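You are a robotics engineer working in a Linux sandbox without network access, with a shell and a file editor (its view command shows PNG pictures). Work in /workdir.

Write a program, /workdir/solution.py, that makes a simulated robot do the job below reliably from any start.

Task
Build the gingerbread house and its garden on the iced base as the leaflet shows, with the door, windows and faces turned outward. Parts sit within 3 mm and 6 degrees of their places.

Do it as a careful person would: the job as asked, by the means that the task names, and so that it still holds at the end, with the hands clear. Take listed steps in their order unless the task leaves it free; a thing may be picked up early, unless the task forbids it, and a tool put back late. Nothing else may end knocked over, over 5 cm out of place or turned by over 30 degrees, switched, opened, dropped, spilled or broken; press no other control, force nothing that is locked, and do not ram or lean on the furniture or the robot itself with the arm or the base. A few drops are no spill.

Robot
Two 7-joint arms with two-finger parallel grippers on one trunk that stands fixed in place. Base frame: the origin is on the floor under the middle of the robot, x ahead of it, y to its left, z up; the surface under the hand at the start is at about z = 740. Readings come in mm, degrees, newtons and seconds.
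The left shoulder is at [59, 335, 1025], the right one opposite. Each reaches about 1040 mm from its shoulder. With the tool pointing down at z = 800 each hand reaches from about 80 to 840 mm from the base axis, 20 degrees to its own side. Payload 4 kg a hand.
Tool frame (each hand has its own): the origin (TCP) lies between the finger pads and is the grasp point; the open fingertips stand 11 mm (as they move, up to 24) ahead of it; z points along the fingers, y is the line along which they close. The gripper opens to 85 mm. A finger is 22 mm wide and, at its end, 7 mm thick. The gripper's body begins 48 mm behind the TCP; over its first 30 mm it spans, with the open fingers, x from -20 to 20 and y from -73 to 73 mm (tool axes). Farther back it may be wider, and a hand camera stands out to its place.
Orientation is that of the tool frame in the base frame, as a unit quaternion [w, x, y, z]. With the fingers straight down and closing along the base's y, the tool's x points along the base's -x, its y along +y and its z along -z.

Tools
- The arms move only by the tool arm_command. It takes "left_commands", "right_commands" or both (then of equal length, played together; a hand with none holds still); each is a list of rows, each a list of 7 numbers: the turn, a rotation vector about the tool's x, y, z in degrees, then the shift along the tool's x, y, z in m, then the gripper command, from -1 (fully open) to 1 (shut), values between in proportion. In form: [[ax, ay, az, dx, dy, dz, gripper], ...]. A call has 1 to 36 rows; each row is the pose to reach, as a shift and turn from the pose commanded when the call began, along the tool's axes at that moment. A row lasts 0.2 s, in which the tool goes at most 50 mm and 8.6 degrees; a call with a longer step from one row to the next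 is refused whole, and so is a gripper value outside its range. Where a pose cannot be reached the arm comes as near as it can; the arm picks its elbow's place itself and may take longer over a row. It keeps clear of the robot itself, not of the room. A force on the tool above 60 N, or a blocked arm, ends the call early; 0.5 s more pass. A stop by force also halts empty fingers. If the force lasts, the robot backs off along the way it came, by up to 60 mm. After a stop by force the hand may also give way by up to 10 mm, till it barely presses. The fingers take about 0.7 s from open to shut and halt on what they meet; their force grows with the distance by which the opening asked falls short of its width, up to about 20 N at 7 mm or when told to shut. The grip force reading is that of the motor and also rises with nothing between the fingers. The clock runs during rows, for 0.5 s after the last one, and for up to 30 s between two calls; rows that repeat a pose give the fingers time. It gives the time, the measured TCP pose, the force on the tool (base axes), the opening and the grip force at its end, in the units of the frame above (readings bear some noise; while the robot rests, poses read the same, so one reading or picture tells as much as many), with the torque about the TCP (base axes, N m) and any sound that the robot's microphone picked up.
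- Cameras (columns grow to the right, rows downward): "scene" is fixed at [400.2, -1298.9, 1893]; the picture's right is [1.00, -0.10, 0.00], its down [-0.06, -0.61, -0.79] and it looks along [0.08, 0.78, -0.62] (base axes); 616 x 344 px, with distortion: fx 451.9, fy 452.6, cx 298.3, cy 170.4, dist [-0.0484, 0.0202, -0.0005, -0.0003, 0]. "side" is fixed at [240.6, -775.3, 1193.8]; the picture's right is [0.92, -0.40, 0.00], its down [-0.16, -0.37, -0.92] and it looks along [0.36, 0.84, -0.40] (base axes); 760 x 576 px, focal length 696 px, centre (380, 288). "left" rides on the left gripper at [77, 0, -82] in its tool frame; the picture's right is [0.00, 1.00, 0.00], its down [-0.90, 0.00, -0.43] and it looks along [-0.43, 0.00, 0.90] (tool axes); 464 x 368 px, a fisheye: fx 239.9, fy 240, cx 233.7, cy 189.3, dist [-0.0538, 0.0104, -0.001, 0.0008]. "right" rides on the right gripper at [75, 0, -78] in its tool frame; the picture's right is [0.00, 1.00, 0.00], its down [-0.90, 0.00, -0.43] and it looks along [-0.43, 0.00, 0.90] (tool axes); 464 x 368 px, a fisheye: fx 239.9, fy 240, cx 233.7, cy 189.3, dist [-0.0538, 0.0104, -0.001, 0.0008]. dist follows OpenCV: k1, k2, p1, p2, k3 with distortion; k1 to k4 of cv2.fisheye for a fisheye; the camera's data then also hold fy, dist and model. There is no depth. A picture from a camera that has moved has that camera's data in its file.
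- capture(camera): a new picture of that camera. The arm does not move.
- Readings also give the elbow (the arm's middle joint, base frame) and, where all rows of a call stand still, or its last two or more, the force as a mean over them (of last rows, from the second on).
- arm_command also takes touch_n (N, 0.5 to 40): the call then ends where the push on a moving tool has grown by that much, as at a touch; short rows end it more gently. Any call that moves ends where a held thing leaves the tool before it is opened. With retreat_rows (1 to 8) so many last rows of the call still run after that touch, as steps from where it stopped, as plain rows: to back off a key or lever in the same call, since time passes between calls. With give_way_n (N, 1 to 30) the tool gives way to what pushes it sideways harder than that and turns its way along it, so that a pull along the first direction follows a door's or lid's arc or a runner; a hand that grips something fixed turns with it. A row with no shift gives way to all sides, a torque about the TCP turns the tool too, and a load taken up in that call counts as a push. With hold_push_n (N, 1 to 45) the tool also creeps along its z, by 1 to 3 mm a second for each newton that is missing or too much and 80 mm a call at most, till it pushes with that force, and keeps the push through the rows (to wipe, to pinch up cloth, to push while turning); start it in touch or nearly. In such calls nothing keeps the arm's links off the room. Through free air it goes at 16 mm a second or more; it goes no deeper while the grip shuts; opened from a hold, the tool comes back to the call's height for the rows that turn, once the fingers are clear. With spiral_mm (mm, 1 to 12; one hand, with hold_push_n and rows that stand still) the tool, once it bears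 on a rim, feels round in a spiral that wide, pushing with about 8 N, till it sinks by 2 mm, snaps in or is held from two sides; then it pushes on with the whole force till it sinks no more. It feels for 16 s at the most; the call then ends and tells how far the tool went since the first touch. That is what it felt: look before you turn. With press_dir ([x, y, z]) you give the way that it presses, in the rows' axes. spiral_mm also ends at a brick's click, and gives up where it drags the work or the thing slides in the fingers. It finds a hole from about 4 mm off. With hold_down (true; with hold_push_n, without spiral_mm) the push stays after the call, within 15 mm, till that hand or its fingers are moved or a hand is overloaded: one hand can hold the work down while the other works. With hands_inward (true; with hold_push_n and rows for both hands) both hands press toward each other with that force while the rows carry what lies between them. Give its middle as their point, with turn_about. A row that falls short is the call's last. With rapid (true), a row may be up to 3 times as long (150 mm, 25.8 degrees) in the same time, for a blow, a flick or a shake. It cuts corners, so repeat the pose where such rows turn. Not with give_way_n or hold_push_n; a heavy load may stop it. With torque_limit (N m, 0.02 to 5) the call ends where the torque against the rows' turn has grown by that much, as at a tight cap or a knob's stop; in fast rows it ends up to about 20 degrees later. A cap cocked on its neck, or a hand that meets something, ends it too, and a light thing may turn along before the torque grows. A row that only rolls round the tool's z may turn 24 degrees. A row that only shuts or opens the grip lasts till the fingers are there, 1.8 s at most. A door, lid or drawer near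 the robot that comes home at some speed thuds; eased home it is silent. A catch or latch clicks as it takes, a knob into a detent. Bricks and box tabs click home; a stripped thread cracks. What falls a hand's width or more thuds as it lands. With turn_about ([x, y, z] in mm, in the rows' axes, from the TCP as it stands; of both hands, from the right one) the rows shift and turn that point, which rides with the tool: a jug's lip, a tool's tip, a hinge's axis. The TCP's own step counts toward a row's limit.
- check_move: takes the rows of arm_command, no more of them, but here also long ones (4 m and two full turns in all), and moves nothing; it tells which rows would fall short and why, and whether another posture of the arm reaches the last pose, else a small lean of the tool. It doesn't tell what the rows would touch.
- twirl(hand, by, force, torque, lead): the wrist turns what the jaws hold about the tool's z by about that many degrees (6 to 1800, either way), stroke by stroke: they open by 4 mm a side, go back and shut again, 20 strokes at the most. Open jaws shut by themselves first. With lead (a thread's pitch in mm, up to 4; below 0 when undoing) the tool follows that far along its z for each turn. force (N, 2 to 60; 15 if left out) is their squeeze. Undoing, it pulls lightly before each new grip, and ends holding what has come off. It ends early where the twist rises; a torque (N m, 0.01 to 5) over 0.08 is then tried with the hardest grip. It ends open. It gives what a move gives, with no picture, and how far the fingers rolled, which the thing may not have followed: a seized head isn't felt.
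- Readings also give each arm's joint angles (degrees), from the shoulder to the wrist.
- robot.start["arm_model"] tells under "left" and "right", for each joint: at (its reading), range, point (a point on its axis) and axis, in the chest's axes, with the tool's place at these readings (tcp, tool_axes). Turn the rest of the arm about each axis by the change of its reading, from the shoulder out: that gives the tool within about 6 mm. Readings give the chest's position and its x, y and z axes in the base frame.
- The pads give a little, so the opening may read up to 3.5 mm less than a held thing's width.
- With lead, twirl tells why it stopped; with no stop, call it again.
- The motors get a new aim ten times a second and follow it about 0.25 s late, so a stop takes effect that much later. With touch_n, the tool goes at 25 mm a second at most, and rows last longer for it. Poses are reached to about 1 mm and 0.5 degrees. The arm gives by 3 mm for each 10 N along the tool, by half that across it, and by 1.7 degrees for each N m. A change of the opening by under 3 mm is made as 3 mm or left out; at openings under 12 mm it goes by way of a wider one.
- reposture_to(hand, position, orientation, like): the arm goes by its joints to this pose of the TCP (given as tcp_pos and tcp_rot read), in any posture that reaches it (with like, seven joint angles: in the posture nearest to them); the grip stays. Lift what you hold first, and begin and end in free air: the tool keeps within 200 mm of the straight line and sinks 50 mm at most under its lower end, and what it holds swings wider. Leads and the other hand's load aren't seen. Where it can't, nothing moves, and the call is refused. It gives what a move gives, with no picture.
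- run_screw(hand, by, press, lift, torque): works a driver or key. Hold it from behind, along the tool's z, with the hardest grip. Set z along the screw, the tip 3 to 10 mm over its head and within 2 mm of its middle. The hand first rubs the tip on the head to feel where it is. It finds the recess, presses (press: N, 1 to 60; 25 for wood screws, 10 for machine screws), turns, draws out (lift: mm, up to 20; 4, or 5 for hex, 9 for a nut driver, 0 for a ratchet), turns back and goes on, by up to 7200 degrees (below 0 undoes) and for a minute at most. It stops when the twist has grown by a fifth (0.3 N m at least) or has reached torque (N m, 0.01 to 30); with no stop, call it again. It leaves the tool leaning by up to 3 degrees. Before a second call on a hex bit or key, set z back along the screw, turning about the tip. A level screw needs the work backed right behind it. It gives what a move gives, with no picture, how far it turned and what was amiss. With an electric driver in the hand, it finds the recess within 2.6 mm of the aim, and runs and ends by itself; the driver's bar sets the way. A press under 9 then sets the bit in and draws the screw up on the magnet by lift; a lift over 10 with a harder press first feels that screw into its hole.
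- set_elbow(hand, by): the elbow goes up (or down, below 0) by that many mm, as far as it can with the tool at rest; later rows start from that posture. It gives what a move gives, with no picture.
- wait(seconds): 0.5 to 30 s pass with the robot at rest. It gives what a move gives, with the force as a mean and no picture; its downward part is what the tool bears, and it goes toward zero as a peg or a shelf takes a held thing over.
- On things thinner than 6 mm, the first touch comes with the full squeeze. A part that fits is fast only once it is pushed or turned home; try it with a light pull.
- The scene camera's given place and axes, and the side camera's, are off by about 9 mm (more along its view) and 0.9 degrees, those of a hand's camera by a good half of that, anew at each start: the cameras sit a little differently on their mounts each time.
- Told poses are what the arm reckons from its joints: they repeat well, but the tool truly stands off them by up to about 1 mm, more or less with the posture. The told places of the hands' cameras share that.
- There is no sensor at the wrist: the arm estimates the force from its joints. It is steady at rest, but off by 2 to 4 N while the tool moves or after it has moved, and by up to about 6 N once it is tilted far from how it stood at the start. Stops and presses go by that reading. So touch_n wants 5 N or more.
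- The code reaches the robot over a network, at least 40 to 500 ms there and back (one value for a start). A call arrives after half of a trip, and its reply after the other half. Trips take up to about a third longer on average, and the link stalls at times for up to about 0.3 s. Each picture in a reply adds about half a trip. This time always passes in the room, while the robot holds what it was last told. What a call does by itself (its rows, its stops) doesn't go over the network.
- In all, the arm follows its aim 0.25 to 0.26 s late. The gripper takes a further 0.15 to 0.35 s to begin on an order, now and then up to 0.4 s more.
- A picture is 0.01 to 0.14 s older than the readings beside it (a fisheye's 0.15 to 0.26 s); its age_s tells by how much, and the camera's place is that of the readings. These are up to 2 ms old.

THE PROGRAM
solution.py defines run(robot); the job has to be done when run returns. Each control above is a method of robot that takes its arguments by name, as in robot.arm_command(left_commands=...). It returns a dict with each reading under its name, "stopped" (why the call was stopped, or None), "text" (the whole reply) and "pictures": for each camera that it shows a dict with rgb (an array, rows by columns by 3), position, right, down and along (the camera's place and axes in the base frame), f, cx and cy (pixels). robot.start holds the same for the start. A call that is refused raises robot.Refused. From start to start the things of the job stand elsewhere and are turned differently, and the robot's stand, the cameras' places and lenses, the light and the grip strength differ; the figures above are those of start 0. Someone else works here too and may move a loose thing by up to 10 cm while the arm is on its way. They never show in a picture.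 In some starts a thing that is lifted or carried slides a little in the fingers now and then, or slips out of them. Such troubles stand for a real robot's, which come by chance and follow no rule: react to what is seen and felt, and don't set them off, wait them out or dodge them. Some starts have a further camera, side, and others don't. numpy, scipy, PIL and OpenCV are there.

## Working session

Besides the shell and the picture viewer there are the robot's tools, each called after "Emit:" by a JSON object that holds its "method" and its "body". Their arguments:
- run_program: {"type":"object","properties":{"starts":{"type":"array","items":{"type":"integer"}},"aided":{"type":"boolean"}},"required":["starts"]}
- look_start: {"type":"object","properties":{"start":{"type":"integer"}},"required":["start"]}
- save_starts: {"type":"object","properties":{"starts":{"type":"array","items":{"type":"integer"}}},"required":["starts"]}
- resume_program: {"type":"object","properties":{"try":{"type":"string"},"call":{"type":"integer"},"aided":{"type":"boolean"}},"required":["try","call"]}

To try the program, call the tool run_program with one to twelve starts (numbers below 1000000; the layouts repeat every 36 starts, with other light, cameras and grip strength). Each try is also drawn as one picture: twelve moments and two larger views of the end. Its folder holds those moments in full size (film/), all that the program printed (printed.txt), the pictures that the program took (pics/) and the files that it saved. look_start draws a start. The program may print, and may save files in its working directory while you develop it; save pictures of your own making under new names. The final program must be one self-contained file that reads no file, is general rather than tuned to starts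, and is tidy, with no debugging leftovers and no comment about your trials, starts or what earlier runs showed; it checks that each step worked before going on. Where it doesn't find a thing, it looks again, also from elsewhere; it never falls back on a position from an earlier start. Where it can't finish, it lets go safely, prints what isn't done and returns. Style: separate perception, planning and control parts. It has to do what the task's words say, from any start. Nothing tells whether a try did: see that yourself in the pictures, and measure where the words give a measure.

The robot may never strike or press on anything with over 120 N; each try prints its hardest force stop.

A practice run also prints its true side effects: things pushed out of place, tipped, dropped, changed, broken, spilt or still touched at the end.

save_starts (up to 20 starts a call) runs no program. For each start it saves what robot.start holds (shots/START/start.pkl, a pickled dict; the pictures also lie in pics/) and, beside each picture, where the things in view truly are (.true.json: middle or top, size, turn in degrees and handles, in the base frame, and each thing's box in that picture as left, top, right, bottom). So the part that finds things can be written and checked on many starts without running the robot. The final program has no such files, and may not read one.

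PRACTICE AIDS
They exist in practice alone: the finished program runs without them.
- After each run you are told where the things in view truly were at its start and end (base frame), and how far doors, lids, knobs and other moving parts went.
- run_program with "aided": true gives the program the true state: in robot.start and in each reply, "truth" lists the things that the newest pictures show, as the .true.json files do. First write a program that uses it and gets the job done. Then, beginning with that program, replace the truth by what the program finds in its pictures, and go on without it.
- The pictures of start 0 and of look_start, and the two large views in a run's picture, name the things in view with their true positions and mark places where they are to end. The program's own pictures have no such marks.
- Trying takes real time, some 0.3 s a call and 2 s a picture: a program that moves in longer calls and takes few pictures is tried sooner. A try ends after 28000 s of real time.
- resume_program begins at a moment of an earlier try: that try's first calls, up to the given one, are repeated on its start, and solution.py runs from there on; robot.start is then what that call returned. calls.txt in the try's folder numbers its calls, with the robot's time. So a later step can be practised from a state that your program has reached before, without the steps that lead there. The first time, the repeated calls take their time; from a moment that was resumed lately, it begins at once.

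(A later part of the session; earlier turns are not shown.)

```bash
cd /workdir && cat src/3_perception.py
```

```text
# =====================================================================================
# Perception
# =====================================================================================

WORK_AREA = ((200.0, 960.0), (-660.0, 660.0))

# How far a thing may be from where it is thought to be, along and about its axes
FLAT = (6, 6, 0.02, 0.01, 0.01, 1.5)
STEADY = (0.12, 0.12, 0.01, 0.01, 0.01, 0.03)
IN_SLOT = (0.7, 0.7, 0.2, 4, 0.2, 0.6)
IN_HAND = (4, 1.5, 4, 0.5, 4, 0.5)
SIDEWAYS = (0.01, 2, 0.01, 0.4, 0.01, 0.3)
LET_GO = (2, 2, 2, 3, 2, 2)

# How things look from above: size, colours, colours beside them, headings to try, further turns that look alike
FOOTPRINTS = {BASE: (BASE_SIZE, WHITE, GREY | TAN, range(0, 180, 5), (0, 180)),
              RACK: (RACK_SIZE, TAN, PALE, range(0, 180, 5), (0, 90, 180, 270)),
              ROOF: (ROOF_SIZE, BROWN | RED, GREY, range(0, 180, 5), (0, 180)),
              LEAFLET: (LEAFLET_FOOT, WHITE, GREY, range(-120, -55, 5), (0,))}


def in_work_area(point):
    return all(low < value < high for value, (low, high) in zip(point, WORK_AREA))


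def classify(rgb, table_colour):
    """The colour class of every pixel, judged against the colour of the table."""
    level = np.log((rgb + 3) / (table_colour + 3))
    warm, yellow, light = level[..., 0] - level[..., 1], level[..., 1] - level[..., 2], level[..., 1]
    rules = [((warm < -0.18) & (yellow > 0.1), GREEN),
             ((warm > 0.13) & (yellow < 0.4 * warm) & (level[..., 0] > -1.0), RED),
             ((warm > 0.37) | ((warm > 0.27) & (light < -0.9)), BROWN),
             (light < -0.85, DARK),
             ((warm > 0.13) & (yellow > 0.2), TAN),
             (light > 0.22, WHITE)]
    return np.select(*zip(*rules), GREY).astype(np.uint8)


class Calibration:
    """How one arm's joints and its camera stand off from what the robot tells."""

    SIGMA = np.r_[[5.0] * 3, [0.6] * 3, [0.1] * 7]

    def __init__(self, arm_model, chest):
        self.model, self.chest = arm_model, chest
        self.values = np.zeros(13)
        self.table_colour = None

    def joint_axes(self, angles):
        """A point on each joint's axis and its direction, in the base frame."""
        pose, points, axes = self.chest, [], []
        for point, axis, at, angle in zip(self.model["point"], self.model["axis"], self.model["at"], angles):
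            points.append(apply(pose, point))
            axes.append(pose[:3, :3] @ unit(axis))
            pose = turned(pose, axes[-1] * (angle - at), points[-1])
        return np.array(points), np.array(axes)

    def bend(self, joints):
        """The motion that takes a told pose of the hand to the true one."""
        points, axes = joints
        turns = self.values[6:, None] * axes
        return from_step(np.r_[np.cross(points, np.radians(turns)).sum(0), turns.sum(0)])


class View:
    """One picture of a hand's camera, with the solids of the hands that may stand in it."""

    def __init__(self, picture, calibration, angles, hands):
        self.calibration, self.joints = calibration, calibration.joint_axes(angles)
        axes = Rotation.from_matrix(np.array([picture[k] for k in ("right", "down", "along")]).T)
        self.told = make_pose(axes.as_matrix(), picture["position"])
        self.focal = np.array([picture["f"], picture.get("fy", picture["f"])])
        self.centre = np.array([picture["cx"], picture["cy"]])
        self.distortion = np.array(picture["dist"][:4], float)
        self.rgb, self.hands = np.asarray(picture["rgb"], np.float32), hands
        self.update()
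        if calibration.table_colour is None:
            calibration.table_colour = self.table_colour()
        self.labels = classify(cv2.GaussianBlur(self.rgb, (3, 3), 0.6), calibration.table_colour)

    def update(self, correction=np.eye(4)):
        """Takes up the arm's newest calibration."""
        self.pose = correction @ self.calibration.bend(self.joints) @ self.told @ from_step(self.calibration.values[:6])
        self.eye = self.pose[:3, 3]

    def project(self, points):
        local = (points - self.eye) @ self.pose[:3, :3]
        radius = np.hypot(local[..., 0], local[..., 1]) + 1e-9
        angle = np.arctan2(radius, local[..., 2])
        bent = angle * np.polyval(np.r_[self.distortion[::-1], 1], angle ** 2)
        return local[..., :2] * (bent / radius)[..., None] * self.focal + self.centre

    def rays(self, pixels):
        flat = (pixels - self.centre) / self.focal
        bent = angle = norm(flat, axis=-1, keepdims=True) + 1e-9
        for _ in range(6):
            angle = bent / np.polyval(np.r_[self.distortion[::-1], 1], angle ** 2)
        return np.concatenate([flat / bent * np.sin(angle), np.cos(angle)], -1) @ self.pose[:3, :3].T

    def at_height(self, pixels, z):
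        rays = self.rays(pixels)
        return self.eye + rays * ((z - self.eye[2]) / rays[..., 2])[..., None]

    def shows(self, pixels, margin=5):
        size = np.array(self.rgb.shape[1::-1])
        inside = (pixels > margin).all(-1) & (pixels < size - 1 - margin).all(-1)
        return inside & (norm(pixels - self.centre, axis=-1) < self.focal[0] * 0.98 - margin)

    def sample(self, image, pixels, mode=cv2.INTER_NEAREST):
        pixels = np.clip(pixels, -1e3, 1e4).astype(np.float32)
        return cv2.remap(image, pixels[..., 0], pixels[..., 1], mode)

    def labels_at(self, points):
        """The colour class in which a grid of points appears; 0 outside the picture."""
        pixels = self.project(points)
        return self.sample(self.labels, pixels) * self.shows(pixels)

    def table_colour(self):
        pixels = self.project(plan_grid(((280, 700), (-450, 450)), 8, TABLE_Z))
        colours = self.sample(self.rgb, pixels)[self.shows(pixels)]
        colours = colours[(np.ptp(colours, axis=1) < 0.2 * colours.max(1)) & (colours.min(1) > 70)]
        return np.median(colours[colours[:, 1] <= np.percentile(colours[:, 1], 70)], axis=0)

    def first_hits(self, things, rays):
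        return first_hits(solids_of(things) + self.hands, self.eye, rays)

    def visible(self, features, things):
        """Those of the features that this picture should show clearly."""
        point, tangent, _, first, second = features.vectors.transpose(1, 0, 2)
        sight = unit(self.eye - point)
        facing = np.where(features.codes[:, 0] == OUTLINE, dot(first, sight) * dot(second, sight) < 0, dot(first, sight) > 0.3)
        keep = facing & (np.abs(dot(tangent, sight)) < 0.97) & self.shows(self.project(point))
        features, sight = features[keep], sight[keep]
        point, tangent, outward, first, _ = features.vectors.transpose(1, 0, 2)
        outline = features.codes[:, 0] == OUTLINE
        across = unit(np.cross(tangent, sight))
        across *= np.sign(dot(across, outward))[:, None]
        features.vectors[outline, 2] = across[outline]
        pixel_size = norm(self.eye - point, axis=1, keepdims=True) / self.focal[0]
        probes = point + np.where(outline[:, None], 2.5 * pixel_size * across, 0.5 * first)
        entry, behind = self.first_hits(things, probes - self.eye)
        return features[(entry > 0.998) & ~(outline & (behind > 0) & (behind & ~features.codes[:, 2] > 0))]

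    def match(self, features, radius):
        """Looks across each feature for its change of colour.

        Gives which were found, how many pixels off, and how that offset grows with a shift and a
        turn (about the origin of the base frame) of the feature.
        """
        point, tangent, outward = features.vectors.transpose(1, 0, 2)[:3]
        pixel = self.project(point)
        slopes = np.stack([self.project(point + 0.1 * axis) - pixel for axis in np.eye(3)], -1) / 0.1
        normal = unit(np.einsum("nij,nj->ni", slopes, tangent))[:, ::-1] * [1, -1]
        normal *= np.sign(dot(normal, np.einsum("nij,nj->ni", slopes, outward)))[:, None]
        gradient = np.einsum("ni,nij->nj", normal, slopes)
        offsets = np.arange(-radius - 5, radius + 5.1, 0.5)
        line = pixel[:, None] + normal[:, None] * offsets[:, None]
        colours, labels = self.sample(self.rgb, line, cv2.INTER_LINEAR), self.sample(self.labels, line)
        near = np.exp(-(offsets[10:-10] / radius) ** 2)
        found, offset = find_edges(colours, labels, features.codes, near)
        lines = features.codes[:, 0] == LINE
        found[lines], offset[lines] = find_lines(colours[lines], labels[lines], features.codes[lines], near)
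        return found, offset / 2 + offsets[0], np.c_[gradient, np.radians(np.cross(point, gradient))]


def window(profiles, shift):
    """The searched part of profiles that have ten spare samples at each end, moved by some samples."""
    return profiles[:, 10 + shift:profiles.shape[1] - 10 + shift]


def around(profiles, best, reach):
    return profiles[np.arange(len(best))[:, None], best[:, None] + np.arange(-reach, reach + 1)]


def find_edges(colours, labels, codes, weight):
    """In each profile, the step from the inside colours to the outside colours, to a fraction of a sample."""
    inside, outside = labels & codes[:, 1:2] > 0, labels & codes[:, 2:3] > 0
    fits = (sum(window(inside, -k) * 1 for k in range(2, 7)) >= 2) & (sum(window(outside, k) * 1 for k in range(2, 7)) >= 3)
    strength = fits * norm(window(colours, 2) - window(colours, -2), axis=2) * weight
    best = strength.argmax(1) + 10
    part = around(colours, best, 5)
    start, step = part[:, :2].mean(1), part[:, -2:].mean(1) - part[:, :2].mean(1)
    share = np.clip(dot(part - start[:, None], step[:, None]) / (dot(step, step)[:, None] + 1), 0, 1)
    return (strength.max(1) > 4) & (norm(step, axis=1) > 15), best + 5.5 - share.sum(1)


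def find_lines(colours, labels, codes, weight):
    """In each profile, the middle of a light line on the outside colours."""
    blue, outside = colours[..., 2], labels & codes[:, 2:3] > 0
    fits = np.all([sum(window(outside, s * k) * 1 for k in range(5, 11)) >= 2 for s in (-1, 1)], axis=0)
    strength = fits * (window(blue, 0) - np.maximum(window(blue, -8), window(blue, 8))) * weight
    best = strength.argmax(1) + 10
    part = around(blue, best, 8)
    part = np.maximum(part - (part.max(1) + part.min(1))[:, None] / 2, 0) + 1e-6
    return strength.max(1) > 10, best + part @ np.arange(-8, 9) / part.sum(1)


def plan_grid(area, spacing, z):
    x, y = np.meshgrid(*(np.arange(a, b, spacing) for a, b in area), indexing="ij")
    return np.stack([x, y, np.full(x.shape, z)], -1).astype(float)


def twist_map(pose):
    """Turns a step in the axes of a pose into a shift and a turn about the base frame's origin."""
    rotation, result = pose[:3, :3], np.zeros((6, 6))
    result[:3, :3] = result[3:, 3:] = rotation
    result[:3, 3:] = np.radians(np.cross(pose[:3, 3], rotation.T).T)
    return result


def solve_robustly(rows, offsets, sigma, so_far, scale):
    """The step that best explains the offsets, outliers aside, for unknowns with a known spread."""
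    rows, known = rows * sigma, so_far / np.maximum(sigma, 1e-9)
    step, weight = np.zeros(len(sigma)), np.ones(len(offsets))
    for width in (4 * scale, 2 * scale, scale, scale):
        weight = 1.5 / (1 + ((offsets - rows @ step) / width) ** 2)
        step = np.linalg.solve((rows.T * weight) @ rows + np.eye(len(sigma)), (rows.T * weight) @ offsets - known)
    return step * sigma


class Fit:
    """The motion that brings a model onto a picture, and the share of its features that then agree."""

    def __init__(self, change=np.eye(4), step=np.zeros(6), hits=0, count=0):
        self.change, self.step, self.hits, self.count = change, step, hits, count
        self.score = hits / max(count, 20)


class Scene:
    """What is known of the things on the table."""

    def __init__(self):
        self.things = {}

    def __getitem__(self, name):
        return self.things[name]

    def __iter__(self):
        return iter(self.things.values())

    def add(self, thing):
        self.things[thing.name] = thing
        return thing

    def copy(self):
        scene = Scene()
        for thing in self:
            scene.add(Thing(thing.name, thing.model, thing.pose)).put(thing.pose, scene.things.get(getattr(thing.parent, "name", None)))
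        return scene

    def family(self, thing):
        return [thing] + [other for other in self if other.parent is thing]

    def cloud(self, without=()):
        return np.vstack([np.zeros((0, 3))] + [apply(t.pose, t.model.cloud) for t in self if t not in without])

    def fit(self, views, thing, sigma, radii, about=None, start=np.eye(4), members=None):
        """Fits a thing with all that stands on it, without changing it.

        sigma is the expected error along and about the axes of the pose 'about'; radii are the
        search widths in pixels; start is a motion to try first.
        """
        local, sigma = thing.local, np.array(sigma, float)
        about = start @ (thing.pose if about is None else about)
        members = members or self.family(thing)
        things = list(dict.fromkeys(list(self) + members))
        total, change, seen = np.zeros(6), start, None
        for k, radius in enumerate(list(radii) + [2]):
            if seen is None or k == len(radii) - 1:
                thing.correct(change)
                features = sum((t.model.features.moved(t.pose) for t in members), Features())
                seen = [(view, view.visible(features, things).moved(inverse(change))) for view in views]
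                seen = [(view, chosen) for view, chosen in seen if len(chosen)]
                thing.local = local
                if not seen:
                    return Fit()
            found, offsets, rows = map(np.concatenate, zip(*(v.match(f.moved(change), radius) for v, f in seen)))
            if k == len(radii):
                return Fit(change, total, int((found & (np.abs(offsets) < 1.2)).sum()), len(found))
            total += solve_robustly(rows[found] @ twist_map(about), offsets[found], sigma, total, max(0.6, radius / 5))
            change = about @ from_step(total) @ inverse(about) @ start


def calibrate(views, scene, level):
    """Finds the errors of the arms and their cameras, and the base's pose, from pictures of its slots."""
    base = scene["base"]
    owners = list(dict.fromkeys(view.calibration for view in views))
    sigma = np.concatenate([[20.0, 20.0, 0.02, 0.01, 0.01, 5.0] if level else [20.0] * 3 + [5.0] * 3]
                           + [Calibration.SIGMA] * len(owners))
    origin = frame(*base.pose[:2, 3], TABLE_Z + BASE_SIZE[2], rz=heading(base.pose)) if level else base.pose
    total = np.zeros(6)
    # Each picture is matched on its own first, so that large errors cannot mislead the common fit.
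    guides = [scene.fit([view], base, (8, 8, 8, 1, 1, 2), (12, 6, 3)).change @ base.pose for view in views]
    for radius in (3, 3, 2, 2):
        base.put(origin @ from_step(total), None)
        all_rows, all_offsets, counts = [], [], []
        for view, guide in zip(views, guides or [base.pose] * len(views)):
            seen = view.visible(SLOTS.features.moved(guide), list(scene)[1:])
            found, offsets, rows = view.match(seen, radius) if len(seen) else (np.zeros(0, bool), np.zeros(0), np.zeros((0, 6)))
            rows, offsets = rows[found], offsets[found]
            offsets = offsets + rows @ to_step(guide @ inverse(base.pose))
            points, axes = view.joints
            column = 6 + 13 * owners.index(view.calibration)
            full = np.zeros((len(rows), len(sigma)))
            full[:, :6] = rows @ twist_map(origin)
            full[:, column:column + 6] = -rows @ twist_map(view.pose)
            full[:, column + 6:column + 13] = -rows @ np.c_[np.radians(np.cross(points, axes)), axes].T
            all_rows.append(full), all_offsets.append(offsets), counts.append(len(seen))
        so_far = np.concatenate([total] + [owner.values for owner in owners])
        step = solve_robustly(np.vstack(all_rows), np.concatenate(all_offsets), sigma, so_far, 5.0 if guides else 0.6)
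        total, guides = total + step[:6], None
        for k, owner in enumerate(owners):
            owner.values = owner.values + step[6 + 13 * k:19 + 13 * k]
        for view in views:
            view.update()
    base.put(origin @ from_step(total), None)
    return [float((np.abs(offsets) < 0.8).sum()) / max(count, 20) for offsets, count in zip(all_offsets, counts)]


def find_rectangles(view, size, wanted, unwanted, angles):
    """Poses of the likeliest level rectangles of a colour."""
    spacing = 4.0
    grid = plan_grid(WORK_AREA, spacing, TABLE_Z + size[2])
    labels = view.labels_at(grid)
    evidence = (labels & wanted > 0).astype(np.float32) - (labels & unwanted > 0)
    half = int(math.hypot(*size[:2]) / 2 / spacing) + 6
    x, y = np.mgrid[-half:half + 1, -half:half + 1] * spacing
    scores = []
    for angle in angles:
        c, s = direction(angle)[:2]
        beyond = np.maximum(np.abs(c * x + s * y) - size[0] / 2, np.abs(c * y - s * x) - size[1] / 2)
        inside, ring = beyond < 0, (beyond >= 0) & (beyond < 18)
        kernel = (inside / inside.sum() - 0.6 * ring / ring.sum()).astype(np.float32)
        scores.append(cv2.filter2D(evidence, -1, kernel, borderType=cv2.BORDER_CONSTANT))
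    best, turn, poses = np.max(scores, axis=0), np.argmax(scores, axis=0), []
    while len(poses) < 8 and best.max() > 0.45:
        cell = np.unravel_index(best.argmax(), best.shape)
        poses.append(frame(*grid[cell], rz=angles[turn[cell]]))
        best[norm(grid - grid[cell], axis=2) < max(min(size[:2]) * 0.9, 80)] = 0
    return poses


def locate(scene, views, thing):
    """Searches the pictures for a thing on the table, and moves it there. Tells whether it was found."""
    *footprint, turns = FOOTPRINTS[thing.model]
    others = scene.cloud(without=scene.family(thing))
    sigma = {BASE: (15, 15, 6, 3, 3, 5), LEAFLET: (15, 15, 0.1, 0.1, 0.1, 3)}.get(thing.model, (15, 15, 4, 0.7, 0.7, 5))
    fits = []
    for view in views:
        for pose in find_rectangles(view, *footprint):
            if (norm(others - pose[:3, 3], axis=1) > 30).all():
                starts = (on_table(thing.model, pose @ frame(rz=turn)) @ inverse(thing.pose) for turn in turns)
                fits += [scene.fit([view], thing, sigma, (10, 5, 3, 2), start=start) for start in starts]
    best = max(fits, key=lambda fit: fit.hits / (fit.count + 100), default=Fit())
    if best.hits >= 40 and best.score > 0.5:
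        thing.correct(best.change)
        return True
    return False


def confirm(scene, views, thing):
    """Refits a thing that lies on the table. Tells whether it is about where it was thought to be."""
    members = [member for member in scene.family(thing) if member.model not in (CANE, STICK)]
    fit = scene.fit(views, thing, FLAT, (10, 5, 3, 2), None, on_table(thing.model, thing.pose) @ inverse(thing.pose), members)
    if fit.score > 0.5:
        thing.correct(fit.change)
    return fit.score > 0.5


def register(scene, view):
    """Lines a picture up with the base's slots, or follows a base that has slid a little. False if it is not there."""
    base = scene["base"]
    tight, loose = (scene.fit([view], base, sigma, radii, members=[Thing("slots", SLOTS, np.eye(4), base)])
                    for sigma, radii in ((STEADY, (2, 2)), (FLAT, (12, 6, 3, 2))))
    if loose.score > 0.5 and loose.hits > 1.3 * tight.hits + 15:
        base.correct(loose.change)
        return True
    view.update(inverse(tight.change))
    return tight.count < 40 or tight.score > 0.3


def measure(scene, view, part, sigma, about=None):
    """Refits a part. Tells whether it was seen."""
    fit = scene.fit([view], part, sigma, (10, 6, 3, 2), about)
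    if fit.score > 0.4:
        part.correct(fit.change)
        if part.model is STICK:
            part.put(align_stick(view, part.pose), part.parent)
    return fit.score > 0.4


def measure_edge_on(scene, view, part, tool, shifts, rises):
    """Finds how a cookie has slid in its plane between the fingers, from where its brown ends in the picture."""
    fan = view.eye + np.array([(-math.sin(angle), 0, math.cos(angle)) for angle in np.arange(-0.3, 1.3, 0.002)]) @ tool[:3, :3].T * 140
    flat = apply(inverse(part.pose), fan) * (1, 0, 1)
    rays = apply(part.pose, np.r_[flat - (0, 1, 0), flat + (0, 1, 0)]) - view.eye
    labels, own = view.labels_at(view.eye + rays[None])[0], BROWN | GREEN
    behind, colours = view.first_hits([thing for thing in scene if thing is not part], rays)
    evidence = ((labels & own > 0) & (colours & own == 0)) * 1.0 - (labels & PALE > 0)

    def worth(slide):
        covered = first_hits(solids_of([part]), view.eye - part.pose[:3, :3] @ slide, rays)[0] < behind
        return evidence[covered].sum() - np.abs(slide) @ (1.5, 0, 1.5)

    best = max(itertools.product(shifts, [0], rises), key=worth)
    part.put(part.pose @ frame(*best), part.parent)


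def red_streaks(scene, view):
    """For each straight red streak that no known thing explains: its length and the pixels at its two ends."""
    red = cv2.morphologyEx(np.uint8(view.labels == RED), cv2.MORPH_CLOSE, np.ones((3, 3)))
    count, blobs = cv2.connectedComponents(red)
    things = [thing for thing in scene if thing.model not in (BASE, STICK)]
    for k in range(1, count):
        pixels = np.argwhere(blobs == k)[:, ::-1].astype(float)
        pixels = pixels[view.shows(pixels) & (view.rays(pixels)[:, 2] < -0.4)]
        if len(pixels) >= 20 and np.isfinite(view.first_hits(things, view.rays(pixels))[0]).mean() < 0.4:
            points = view.at_height(pixels, TABLE_Z + 10)
            middle = points.mean(0)
            axes = np.linalg.svd(points - middle, full_matrices=False)[2]
            along, across = axes[:2] @ (points - middle).T
            if across.std() < min(8.0, np.ptp(along) / 6) and in_work_area(middle):
                yield np.ptp(along), view.project(middle + np.outer([along.min(), along.max()], axes[0]))


def resting_heights(base, ends):
    """The heights of a stick's ends as it lies on the table, on the base or against its edge."""
    shares = np.linspace(0, 1, 51)
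    points = apply(inverse(base.pose), ends[0] + np.outer(shares, ends[1] - ends[0]))
    over = shares[(np.abs(points[:, :2]) < np.array(BASE_SIZE[:2]) / 2 - 3).all(1)]
    if len(over) < 3 or over.min() <= 0.5 <= over.max():
        rise = np.full(2, len(over) >= 3)
    else:
        rise = np.array([0, 1 / over.min()] if over.min() > 0.5 else [1 / (1 - over.max()), 0])
    return TABLE_Z + STICK_RADIUS + BASE_SIZE[2] * rise


def align_stick(view, pose):
    """The stick's pose, moved along itself to where its red ends sharply; its other end may fade to white."""
    shifts, half, eye = np.arange(-30, 30, 0.25), STICK_LENGTH / 2, apply(inverse(pose), view.eye)
    drop = np.zeros(len(shifts))
    for end, step, across in itertools.product((-1, 1), (-3, -2, -1, 1, 2, 3), range(-6, 7, 2)):
        outline = half + STICK_RADIUS * abs(eye[0] - end * half) / norm(eye[1:])
        line = np.outer(shifts + end * (outline + step), (1, 0, 0)) + (0, across, 0)
        red, green, blue = view.sample(view.rgb, view.project(apply(pose, line))[None], cv2.INTER_LINEAR)[0].T
        drop -= np.sign(step) * np.maximum(red - green - 2 * np.abs(green - blue), 0)
    return pose @ frame(shifts[drop.argmax()])


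def stick_axis(pose, share=1.0, count=15):
    return apply(pose, np.outer(np.linspace(-share, share, count), (STICK_LENGTH / 2, 0, 0)))


def shows_stick(view, pose):
    return (view.labels_at(stick_axis(pose, 0.9)[None]) == RED).mean() > 0.4


def find_stick(scene, views):
    """The pose of the stick from the nearest picture that shows all of it lying, or None."""
    found, things = [], [thing for thing in scene if thing.model not in (BASE, STICK)]
    for view in views:
        for length, pixels in red_streaks(scene, view):
            if 0.62 < length / STICK_LENGTH < 1.25:
                ends = view.at_height(pixels, TABLE_Z + 13)
                for _ in range(3):
                    ends = view.at_height(view.project(ends), resting_heights(scene["base"], ends))
                    pose = align_stick(view, along_line(ends.mean(0), ends[1] - ends[0]))
                    ends = stick_axis(pose, count=2)
                axis = stick_axis(pose, 1.06)
                if view.shows(view.project(axis)).all() and (view.first_hits(things, axis - view.eye)[0] > 1).all():
                    found.append((norm(view.eye - pose[:3, 3]), pose))
    return min(found, key=lambda entry: entry[0], default=(0, None))[1]
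```

```bash
cd /workdir && cat src/4_planning.py
```

```text
# =====================================================================================
# Planning
# =====================================================================================

SHOULDERS = {"left": np.array([59.0, 335.0, 1025.0]), "right": np.array([59.0, -335.0, 1025.0])}
UPPER_ARM, FOREARM, WRIST = 421.0, 314.5, 309.5
MAX_REACH, MAX_TWIST = 726.0, 155.0
FINGERS_DOWN = frame(ry=180)
NEAR_EDGE = 275.0       # nothing is moved nearer to the robot than this, lest it leave the table
HOVER = 10.0     # how far a held part stays from everything while it is lined up


class Trouble(Exception):
    """A step did not work or cannot be done."""


def forearm(side, point, axis):
    """The forearm's direction and the wrist's distance from the shoulder, for a TCP and a tool axis."""
    reach = point - WRIST * axis - SHOULDERS[side]
    line, distance = unit(reach), np.clip(norm(reach, axis=-1, keepdims=True), 200.0, 733.0)
    along = (UPPER_ARM ** 2 - FOREARM ** 2 + distance ** 2) / (2 * distance)
    across = unit(np.cross(UP, line))
    elbow = unit(np.cross(line, across) + across * (0.3 if side == "left" else -0.3))
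    return unit(line * (distance - along) - elbow * np.sqrt(UPPER_ARM ** 2 - along ** 2)), norm(reach, axis=-1)


def tool_pose(side, point, axis, twist_angle):
    """The pose with this TCP and tool axis in which the last joint stands at about this angle."""
    y = unit(np.cross(axis, forearm(side, point, axis)[0]))
    return make_pose(np.c_[np.cross(y, axis), y, axis], point) @ frame(rz=twist_angle)


def posture(side, poses):
    """For tool poses: the wrist's distance from the shoulder, its bend and its twist."""
    x, y, axis, point = np.moveaxis(poses[..., :3, :], -1, 0)
    arm, distance = forearm(side, point, axis)
    bend = np.arccos(np.clip(dot(arm, axis), -1, 1))
    return distance, np.degrees(bend), np.degrees(np.arctan2(-dot(arm, y), dot(arm, x)))


def twist(side, poses):
    return posture(side, poses)[2]


def strain(side, poses):
    """How near the arm is to its limits in tool poses; over 1 is out of reach."""
    distance, bend, turn = posture(side, poses)
    near_trunk = np.maximum(420 - poses[..., 0, 3] + WRIST * poses[..., 0, 2], 0) / 220
    return np.max(np.abs([(distance - 540) / (MAX_REACH - 540), (bend - 62) / 50, turn / MAX_TWIST, near_trunk]), axis=0)


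def within_reach(side, pose, pivot, limit=MAX_REACH):
    """The pose, leaned about a point toward the shoulder as far as the arm's length needs."""
    for _ in range(8):
        wrist = pose[:3, 3] - WRIST * pose[:3, 2]
        excess = norm(wrist - SHOULDERS[side]) - limit
        if excess < 0.1:
            break
        axis = np.cross(unit(wrist - SHOULDERS[side]), wrist - pivot)
        pose = turned(pose, unit(axis) * min(math.degrees(excess / norm(axis)), 10.0), pivot)
    return pose


def gaze(side, target, distance, twist_angle, tilt=(0.0, 0.0, 0.0)):
    """A tool pose that points down at a target from a distance, so that its camera has it in clear view."""
    axis = unit(0.15 * unit(target - SHOULDERS[side]) - UP + tilt)
    leaned = within_reach(side, tool_pose(side, target - axis * distance, axis, 0.0), target, 700.0)
    return tool_pose(side, leaned[:3, 3], leaned[:3, 2], twist_angle)


def clearance(boxes, pose, cloud):
    """The distance of boxes, given in the frame of a pose, from the table and from a cloud of points."""
    free = (np.minimum(boxes[:, 0] * pose[2, :3], boxes[:, 1] * pose[2, :3]).sum(1) + pose[2, 3]).min() - TABLE_Z
    free, points = min(free, 20.0), pose[:3, :3].T @ (cloud - pose[:3, 3]).T
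    points = points[:, ((points > boxes.min((0, 1))[:, None] - 20) & (points < boxes.max((0, 1))[:, None] + 20)).all(0)]
    beyond = np.maximum(np.maximum(boxes[:, 0, :, None] - points, points - boxes[:, 1, :, None]), 0)
    return min(free, math.sqrt((beyond ** 2).sum(1).min(initial=np.inf)))


def route(side, start, start_twist, end, opening, load, cloud):
    """Poses from start to end on the lowest arch that keeps the hand and its load clear."""
    boxes, end_twist = hand_boxes(opening), twist(side, end)
    pivot = np.array([0.0, 0.0, fingertip(opening)]) if load is None else load.local[:3, 3]

    def pose_at(share, top):
        progress = share if top is None else smooth((share - 0.12) / 0.76)
        axis, point = (start + (end - start) * progress)[:3, 2:].T
        if top is not None:
            point[2] += (top - point[2]) * smooth(min(share, 1 - share) / 0.3)
        pose = tool_pose(side, point, unit(axis), start_twist + (end_twist - start_twist) * progress)
        return within_reach(side, pose, apply(pose, pivot), MAX_REACH + 3)

    def room(pose):
        free = clearance(boxes, pose, cloud)
        return free if load is None else min(free, clearance(load.model.bounds[None], pose @ load.local, cloud))

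    ends = [(pose[:3, 3], room(pose)) for pose in (start, end)]
    best = (-np.inf, None)
    for lift in (None, 0, 30, 60, 100, 150):
        top = None if lift is None else max(start[2, 3], end[2, 3]) + lift
        poses = [pose_at(share, top) for share in np.linspace(0, 1, 61)[1:]]
        wanted = [min([18.0] + [0.7 * free - 0.5 + 0.2 * norm(pose[:3, 3] - at) for at, free in ends]) for pose in poses]
        spare = min(room(pose) - need for pose, need in zip(poses, wanted))
        best = max(best, (spare, poses), key=lambda entry: entry[0])
        if spare >= 0:
            break
    if best[0] < -9:
        raise Trouble("no clear way for the %s hand" % side)
    return best[1]


def viewpoints(scene, side, twist_now, part):
    """Poses from which a hand's camera sees a part face on, the best first and each from another side."""
    target = apply(part.pose, part.model.middle)
    normal = part.pose[:3, 2] if part.model in (ROOF, STICK) else part.pose[:3, 1]
    cloud, others = scene.cloud(), solids_of([thing for thing in scene if thing is not part])
    axes = [-direction(turn) * direction(tilt)[1] - UP * direction(tilt)[0] for turn in range(0, 360, 30) for tilt in (10, 28)]
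    poses = np.array([tool_pose(side, target - axis * distance, axis, angle)
                      for axis in axes for distance in (110, 150) for angle in range(-135, 136, 45)])
    poses = poses[strain(side, poses) < 0.95]
    eyes, points = poses[:, :3, :3] @ CAMERA + poses[:, :3, 3], apply(part.pose, part.model.cloud[::5])
    seen = (first_hits(others, eye, points - eye)[0] > 0.99 for eye in eyes)
    worth = (np.abs(unit(eyes - target) @ normal) * [share.mean() for share in seen]
             - norm(eyes - target, axis=1) / 1000 - np.abs(twist(side, poses) - twist_now) / 1500)
    taken = []
    for k in np.argsort(-worth):
        if all(norm(eyes[k] - eye) > 110 for eye in taken) and clearance(hand_boxes(85), poses[k], cloud) >= 20:
            taken.append(eyes[k])
            yield poses[k]


class Hold:
    """A way to hold a thing: the tool's pose in the thing's frame and the openings that go with it."""

    def __init__(self, anchor, depth, width, squeezed, play, cost, leans=(0,)):
        self.tool = anchor @ FINGERS_DOWN @ frame(z=depth - fingertip(width))
        self.width, self.squeezed, self.cost, self.leans = width, squeezed, cost, np.array(leans)
        self.wide, self.loose, self.by_faces = width + 2 * play, width + play, width == 7


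def face_hold(anchor, cost):
    """A cookie by its faces. It breaks in a harder grip, and it may be leaned in its slot for reach."""
    return Hold(anchor, 12, 7, 6.4, 8, cost, (0, -3, 3, -6, 6))


def cookie_holds(*anchors):
    """With the hand tilted in the cookie's plane."""
    return [face_hold(frame(x, 0, z, ry=tilt) @ frame(rz=flip), abs(tilt) / 35 + abs(x) / 40)
            for x, z in anchors for tilt in (0, -12, 12, -24, 24, -35, 35) for flip in (0, 180)]


def peg_holds():
    """A gable by one of its pegs, which lets the hand lean far out of its plane."""
    x, z = on_slope(31, 2)
    return [Hold(frame(rz=turn) @ frame(x, 0, z, ry=PITCH) @ frame(rx=tilt, z=abs(tilt) / 16) @ frame(rz=flip), 0, 18, 17.2, 6, 5)
            for turn in (0, 180) for tilt in (-24, -14, 14, 24) for flip in (-90, 90)]


def branch_holds():
    """By the branches on one side, which leaves room for the forked tree."""
    return [face_hold(frame(rz=turn) @ frame(7 + direction(tilt) @ (11, 12, 0), 0, 60 - tilt / 4, ry=tilt) @ frame(rz=flip), tilt / 35)
            for turn in (0, 180) for tilt in (0, 12, 24, 35) for flip in (0, 180)]


def knob_holds():
    """By the knob, with the lowest corner of the fingers just clear of the roof."""
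    return [Hold(frame(z=8 + np.abs(direction(tilt)) @ (12, 11, 0), ry=tilt, rz=turn), 12, 19.2, 17.8, 8, abs(tilt) / 40)
            for turn in range(0, 360, 30) for tilt in (0, -14, 14, -27, 27, -40, 40)]


def cane_holds():
    """Across the hook, which keeps the hand slim toward the house."""
    return [Hold(frame(11, shift, 57 - abs(tilt) / 9, rx=tilt) @ frame(rz=turn), 12, 30, 29.3, 6,
                 abs(tilt) / 35 + abs(shift) / 12)
            for shift in (0, -6, 6) for tilt in (0, -12, 12, -24, 24, -35, 35) for turn in (-90, 90)]


def stick_holds(along=0.0, rolls=(0,)):
    """From above, with the lowest corner of the fingers just under the stick's axis."""
    return [Hold(frame(along + 7 * np.sign(tilt), rx=roll) @ frame(z=11 * abs(direction(tilt)[1]) - 3.4 + abs(roll) / 10, ry=tilt)
                 @ frame(rz=flip), 0, 10, 9.0, 7, abs(tilt) / 20 + abs(roll) / 6 + abs(along) / 20)
            for tilt in (0, -12, 12, -24, 24) for roll in rolls for flip in (0, 180)]


HOLDS = {DOOR_GABLE: cookie_holds((0, 103)) + peg_holds(), WINDOW_GABLE: cookie_holds((0, 103)) + peg_holds(),
         WALL: cookie_holds((0, 62)), FENCE: cookie_holds((0, 24), (-12, 24), (12, 24), (-24, 24), (24, 24)),
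         MAN: cookie_holds((0, 57)), SNOWMAN: cookie_holds((0, 47)), FORKED_TREE: cookie_holds((0, 58)),
         POINTED_TREE: branch_holds(), ROOF: knob_holds(), CANE: cane_holds(), STICK: [hold for along in (0, -25, 25, -50, 50) for hold in stick_holds(along)]}


class Place:
    """Where a part belongs: its equally good poses, and its way there along its own z.

    The part is clear of all at 'depth' above its seat, meets what guides it at 'entry', and is let
    go at 'release' from its seat. 'guides' names the places of the parts that it has to fit.
    """

    def __init__(self, name, model, poses, depth=TAB_DEPTH, entry=TAB_DEPTH, guides=(), release=np.eye(4)):
        self.name, self.model, self.poses, self.release = name, model, poses, release
        self.depth, self.entry, self.guides = depth, entry, guides


def leaflet_steps():
    """The places on the base in the order of the leaflet; those in one list take parts that are alike."""
    house, gables = frame(HOUSE_X, np.mean(GABLE_Y)), ("door gable", "window gable")
    slot = {name: frame(*centre) for name, centre in GARDEN_SLOTS.items()}
    x, z = on_slope(ROOF_SIZE[0] / 2 + 0.5, 0)
    ridge = house @ frame(z=APEX + STICK_RADIUS / direction(90 - PITCH)[0])
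    sides = (("right", 0), ("left", 180))
    return [[Place("door gable", DOOR_GABLE, [frame(HOUSE_X, GABLE_Y[0])])],
            [Place("window gable", WINDOW_GABLE, [frame(HOUSE_X, GABLE_Y[1], rz=180)])],
            [Place(name + " wall", WALL, [house @ frame(rz=turn) @ frame(50, rz=90)], 80, 46, gables) for name, turn in sides],
            [Place(name + " roof", ROOF, [house @ frame(rz=turn) @ frame(x, 0, z, ry=PITCH)], 14, 12, gables, frame(z=0.5))
             for name, turn in sides],
            [Place("gingerbread man", MAN, [slot["gingerbread man"]])],
            [Place("snowman", SNOWMAN, [slot["snowman"]])],
            [Place("forked tree", FORKED_TREE, [slot["forked tree"]])],
            [Place("peppermint stick", STICK, [ridge @ frame(rz=turn) for turn in (-90, 90)], 10, 3, (), frame(z=1.0))],
            [Place(name + " fence", FENCE, [slot[name + " fence"]]) for name, _ in sides],
            [Place(name + " cane", CANE, [frame(x, CANE_Y, rz=turn)], release=frame(z=2.5, ry=-2.5))
             for (name, turn), x in zip(sides, CANE_X[::-1])],
            [Place("pointed tree", POINTED_TREE, [slot["forked tree"] @ frame(rz=turn) for turn in (-90, 90)],
                   76, 40, ("forked tree",))]]


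def guided(goal, model, guides):
    """The goal, shifted as the parts that it has to fit (pairs of a true and a planned pose) stand off."""
    shifts = []
    for true, planned in guides:
        crossing = apply(inverse(planned) @ goal, model.middle) * (1, 0, 1)
        shifts.append((apply(true, crossing) - apply(planned, crossing)) * (1, 1, 0))
    return shifted(goal, np.clip(np.mean(shifts, axis=0), -2, 2)) if shifts else goal


def strain_cost(side, tools, limit=1.0):
    """The cost of reaching each of some groups of tool poses; infinite beyond the limit."""
    worst = strain(side, tools).max(-1)
    return np.where(worst > limit, np.inf, 6 * np.maximum(worst - 0.6, 0) ** 2)


def crowding_cost(tools, opening, cloud):
    free = min(clearance(hand_boxes(opening), tool, cloud) for tool in tools)
    return max(10 - free, 0) / 5 if free > 0.5 else np.inf


class Pick:
    """The cheapest way for one hand to take a part in one hold."""

    def __init__(self, side, part, hold, cloud):
        self.side, self.part, self.hold, self.cost = side, part, hold, np.inf
        tools = np.array([[self.tool(lean, rise) for rise in (0, TAB_DEPTH + 3)] for lean in hold.leans])
        costs = hold.cost + 0.25 * np.abs(hold.leans) + strain_cost(side, tools)
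        for k in np.argsort(costs):
            if costs[k] < self.cost:
                cost = costs[k] + crowding_cost(tools[k], self.opening(hold.leans[k]), cloud)
                if cost < self.cost:
                    self.cost, self.lean, self.twist = cost, hold.leans[k], twist(side, tools[k, 0])

    def tool(self, lean, rise=0.0):
        start = along_line(*self.part.pose[:3, [3, 0]].T) if len(self.hold.leans) > 1 else self.part.pose
        return start @ frame(rx=lean) @ frame(z=rise) @ self.hold.tool

    def opening(self, lean):
        """Wide enough to pass the top of a part that does not yet lean as the hand does."""
        if len(self.hold.leans) == 1:
            return self.hold.wide
        top = apply(inverse(self.tool(lean)) @ self.part.pose, (0, 0, self.part.model.bounds[1, 2]))
        return self.hold.wide + 2 * abs(top[1])


class Plan:
    """A pick, and the pose of a place to which it brings the part."""

    def __init__(self, pick, place, goal):
        self.pick, self.place, self.goal = pick, place, goal
        self.tools = np.array([goal @ place.release @ frame(z=z) @ pick.hold.tool for z in (0, place.depth + HOVER)])
        self.cost = pick.cost


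def plans_for(scene, part, places, origin, holds=None):
    """For each place, whose poses are given in the frame 'origin': the plans that touch nothing."""
    cloud = scene.cloud(without=[part])
    around_part = cloud[norm(cloud - part.pose[:3, 3], axis=1) < 300]
    picks = [Pick(side, part, hold, around_part) for side in SHOULDERS for hold in holds or HOLDS[part.model]]
    plans = {}
    for place in places:
        around_place = cloud[norm(cloud - (origin @ place.poses[0])[:3, 3], axis=1) < 300]
        plans[part, place] = [Plan(pick, place, goal) for pick in picks if pick.cost < np.inf for goal in place.poses]
        for plan in plans[part, place]:
            plan.cost += crowding_cost(origin @ plan.tools, plan.pick.hold.loose, around_place)
    return plans


def cheapest(plans, origin, limit):
    """The cost of the best of some plans, with the reach at the place, and that plan. 99 stands for none."""
    best = (99.0, None)
    for side in SHOULDERS:
        own = [plan for plan in plans if plan.pick.side == side and plan.cost < np.inf]
        if own:
            tools = origin @ np.array([plan.tools for plan in own])
            turning = np.abs(twist(side, tools[:, 0]) - [plan.pick.twist for plan in own]) / 400
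            costs = strain_cost(side, tools, limit) + turning + [plan.cost for plan in own]
            best = min(best, (costs.min(), own[costs.argmin()]), key=lambda entry: entry[0])
    return best


def pair_up(plans, origin, limit=1.0):
    """Pairs like parts with their places at the least cost. Gives the costs and plans, cheapest first."""
    parts, places = (list(dict.fromkeys(keys)) for keys in zip(*plans))
    best = {pair: cheapest(options, origin, limit) for pair, options in plans.items()}
    pairings = [[best[pair] for pair in zip(order, places)] for order in itertools.permutations(parts)]
    return sorted(min(pairings, key=lambda pairing: sum(cost for cost, _ in pairing)), key=lambda entry: entry[0])


def step_plans(scene, parts, places, origin):
    return {pair: plans for part in parts for pair, plans in plans_for(scene, part, places, origin).items()}


def forecast(scene, steps):
    """The plans of all steps, each made as if those before were done and the base stood free."""
    scene, result = scene.copy(), []
    base = scene["base"]
    base.put(shifted(level(base.pose), (0, 3000, 0)), None)
    for places in steps:
        parts = [thing for thing in scene if thing.model is places[0].model]
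        if parts[0].model is not STICK:
            result.append(step_plans(scene, parts, places, base.pose))
        for part, place in zip(parts, places):
            part.put(base.pose @ place.poses[0], base)
    return result


def margin(model, pose, cloud):
    """The level distance of points from the outline of a thing; below 0 where they lie inside it."""
    beyond = np.abs(apply(inverse(level(pose)), cloud) - model.middle)[:, :2] - np.ptp(model.bounds, axis=0)[:2] / 2
    return (norm(np.maximum(beyond, 0), axis=1) + np.minimum(beyond.max(1), 0)).min()


def clear_shifts(scene, reach=200):
    """The shifts by which the base can slide in a straight line, nearest first."""
    base = scene["base"]
    cloud = scene.cloud(without=[thing for thing in scene if thing.model in (BASE, STICK)])
    cloud = cloud[(cloud[:, 2] < TABLE_Z + 30) & (norm(cloud - base.pose[:3, 3], axis=1) < reach + 220)]
    nearest = apply(base.pose, BASE.cloud)[:, 0].min()
    needed, shifts = min(margin(BASE, base.pose, cloud) - 1, 18), [np.zeros(3)]
    for angle in range(0, 360, 10):
        for shift in np.outer(np.arange(12, reach, 12), direction(angle)):
            if margin(BASE, shifted(base.pose, shift), cloud) < needed or nearest + shift[0] < min(nearest, NEAR_EDGE):
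                break
            shifts.append(shift)
    return sorted(shifts, key=norm)


def base_shift(scene, steps):
    """The shift of the base that brings all its places within reach; zero if they are."""
    plans, origin = forecast(scene, steps), level(scene["base"].pose)

    def cost(shift, limit):
        return sum(cost for step in plans for cost, _ in pair_up(step, shifted(origin, shift), limit)) + norm(shift) / 15

    if cost(np.zeros(3), 0.98) < 99:
        return np.zeros(3)
    return min((shift for shift in clear_shifts(scene) if shift[0] <= 0), key=lambda shift: cost(shift, 0.96))


def drag_tool(scene, shift):
    """The hand and the pose in which one open finger stands in the gable's slot, to slide the base by a shift."""
    base, options = scene["base"], []
    along, across = (shift @ base.pose[:3, :3])[:2]
    spot = base.pose @ frame(HOUSE_X + 16, GABLE_Y[0], -5, rz=0 if across > 0 else 180) @ frame(rx=6)
    for side, flip in itertools.product(SHOULDERS, (0, 180)):
        tool = spot @ frame(y=46, rz=flip) @ FINGERS_DOWN @ frame(z=-fingertip(85))
        options.append((strain(side, np.array([tool, shifted(tool, shift)])).max(), side, tool))
    return min(options, key=lambda option: option[0])[1:]


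def parking_place(scene, shift):
    """A free spot on the table for the stick, clear of the base's way."""
    base = scene["base"]
    cloud = np.vstack([scene.cloud(without=[scene["peppermint stick"]])[::2]]
                      + [apply(shifted(base.pose, shift * share), BASE.cloud[::3]) for share in (0.5, 1)])
    spots = [frame(x, y, TABLE_Z + STICK_RADIUS, rz=turn) for x in range(340, 741, 25) for y in range(-440, 441, 40)
             for turn in (0, 45, 90, 135)]
    spot = max((spot for spot in spots if stick_axis(spot)[:, 0].min() > NEAR_EDGE + 15),
               key=lambda spot: min(margin(STICK, spot, cloud), 70) - norm(spot[:2, 3] - (480, 0)) / 30)
    return Place("free spot", STICK, [spot, spot @ frame(rz=180)], 20, 3, (), frame(z=0.5))
```

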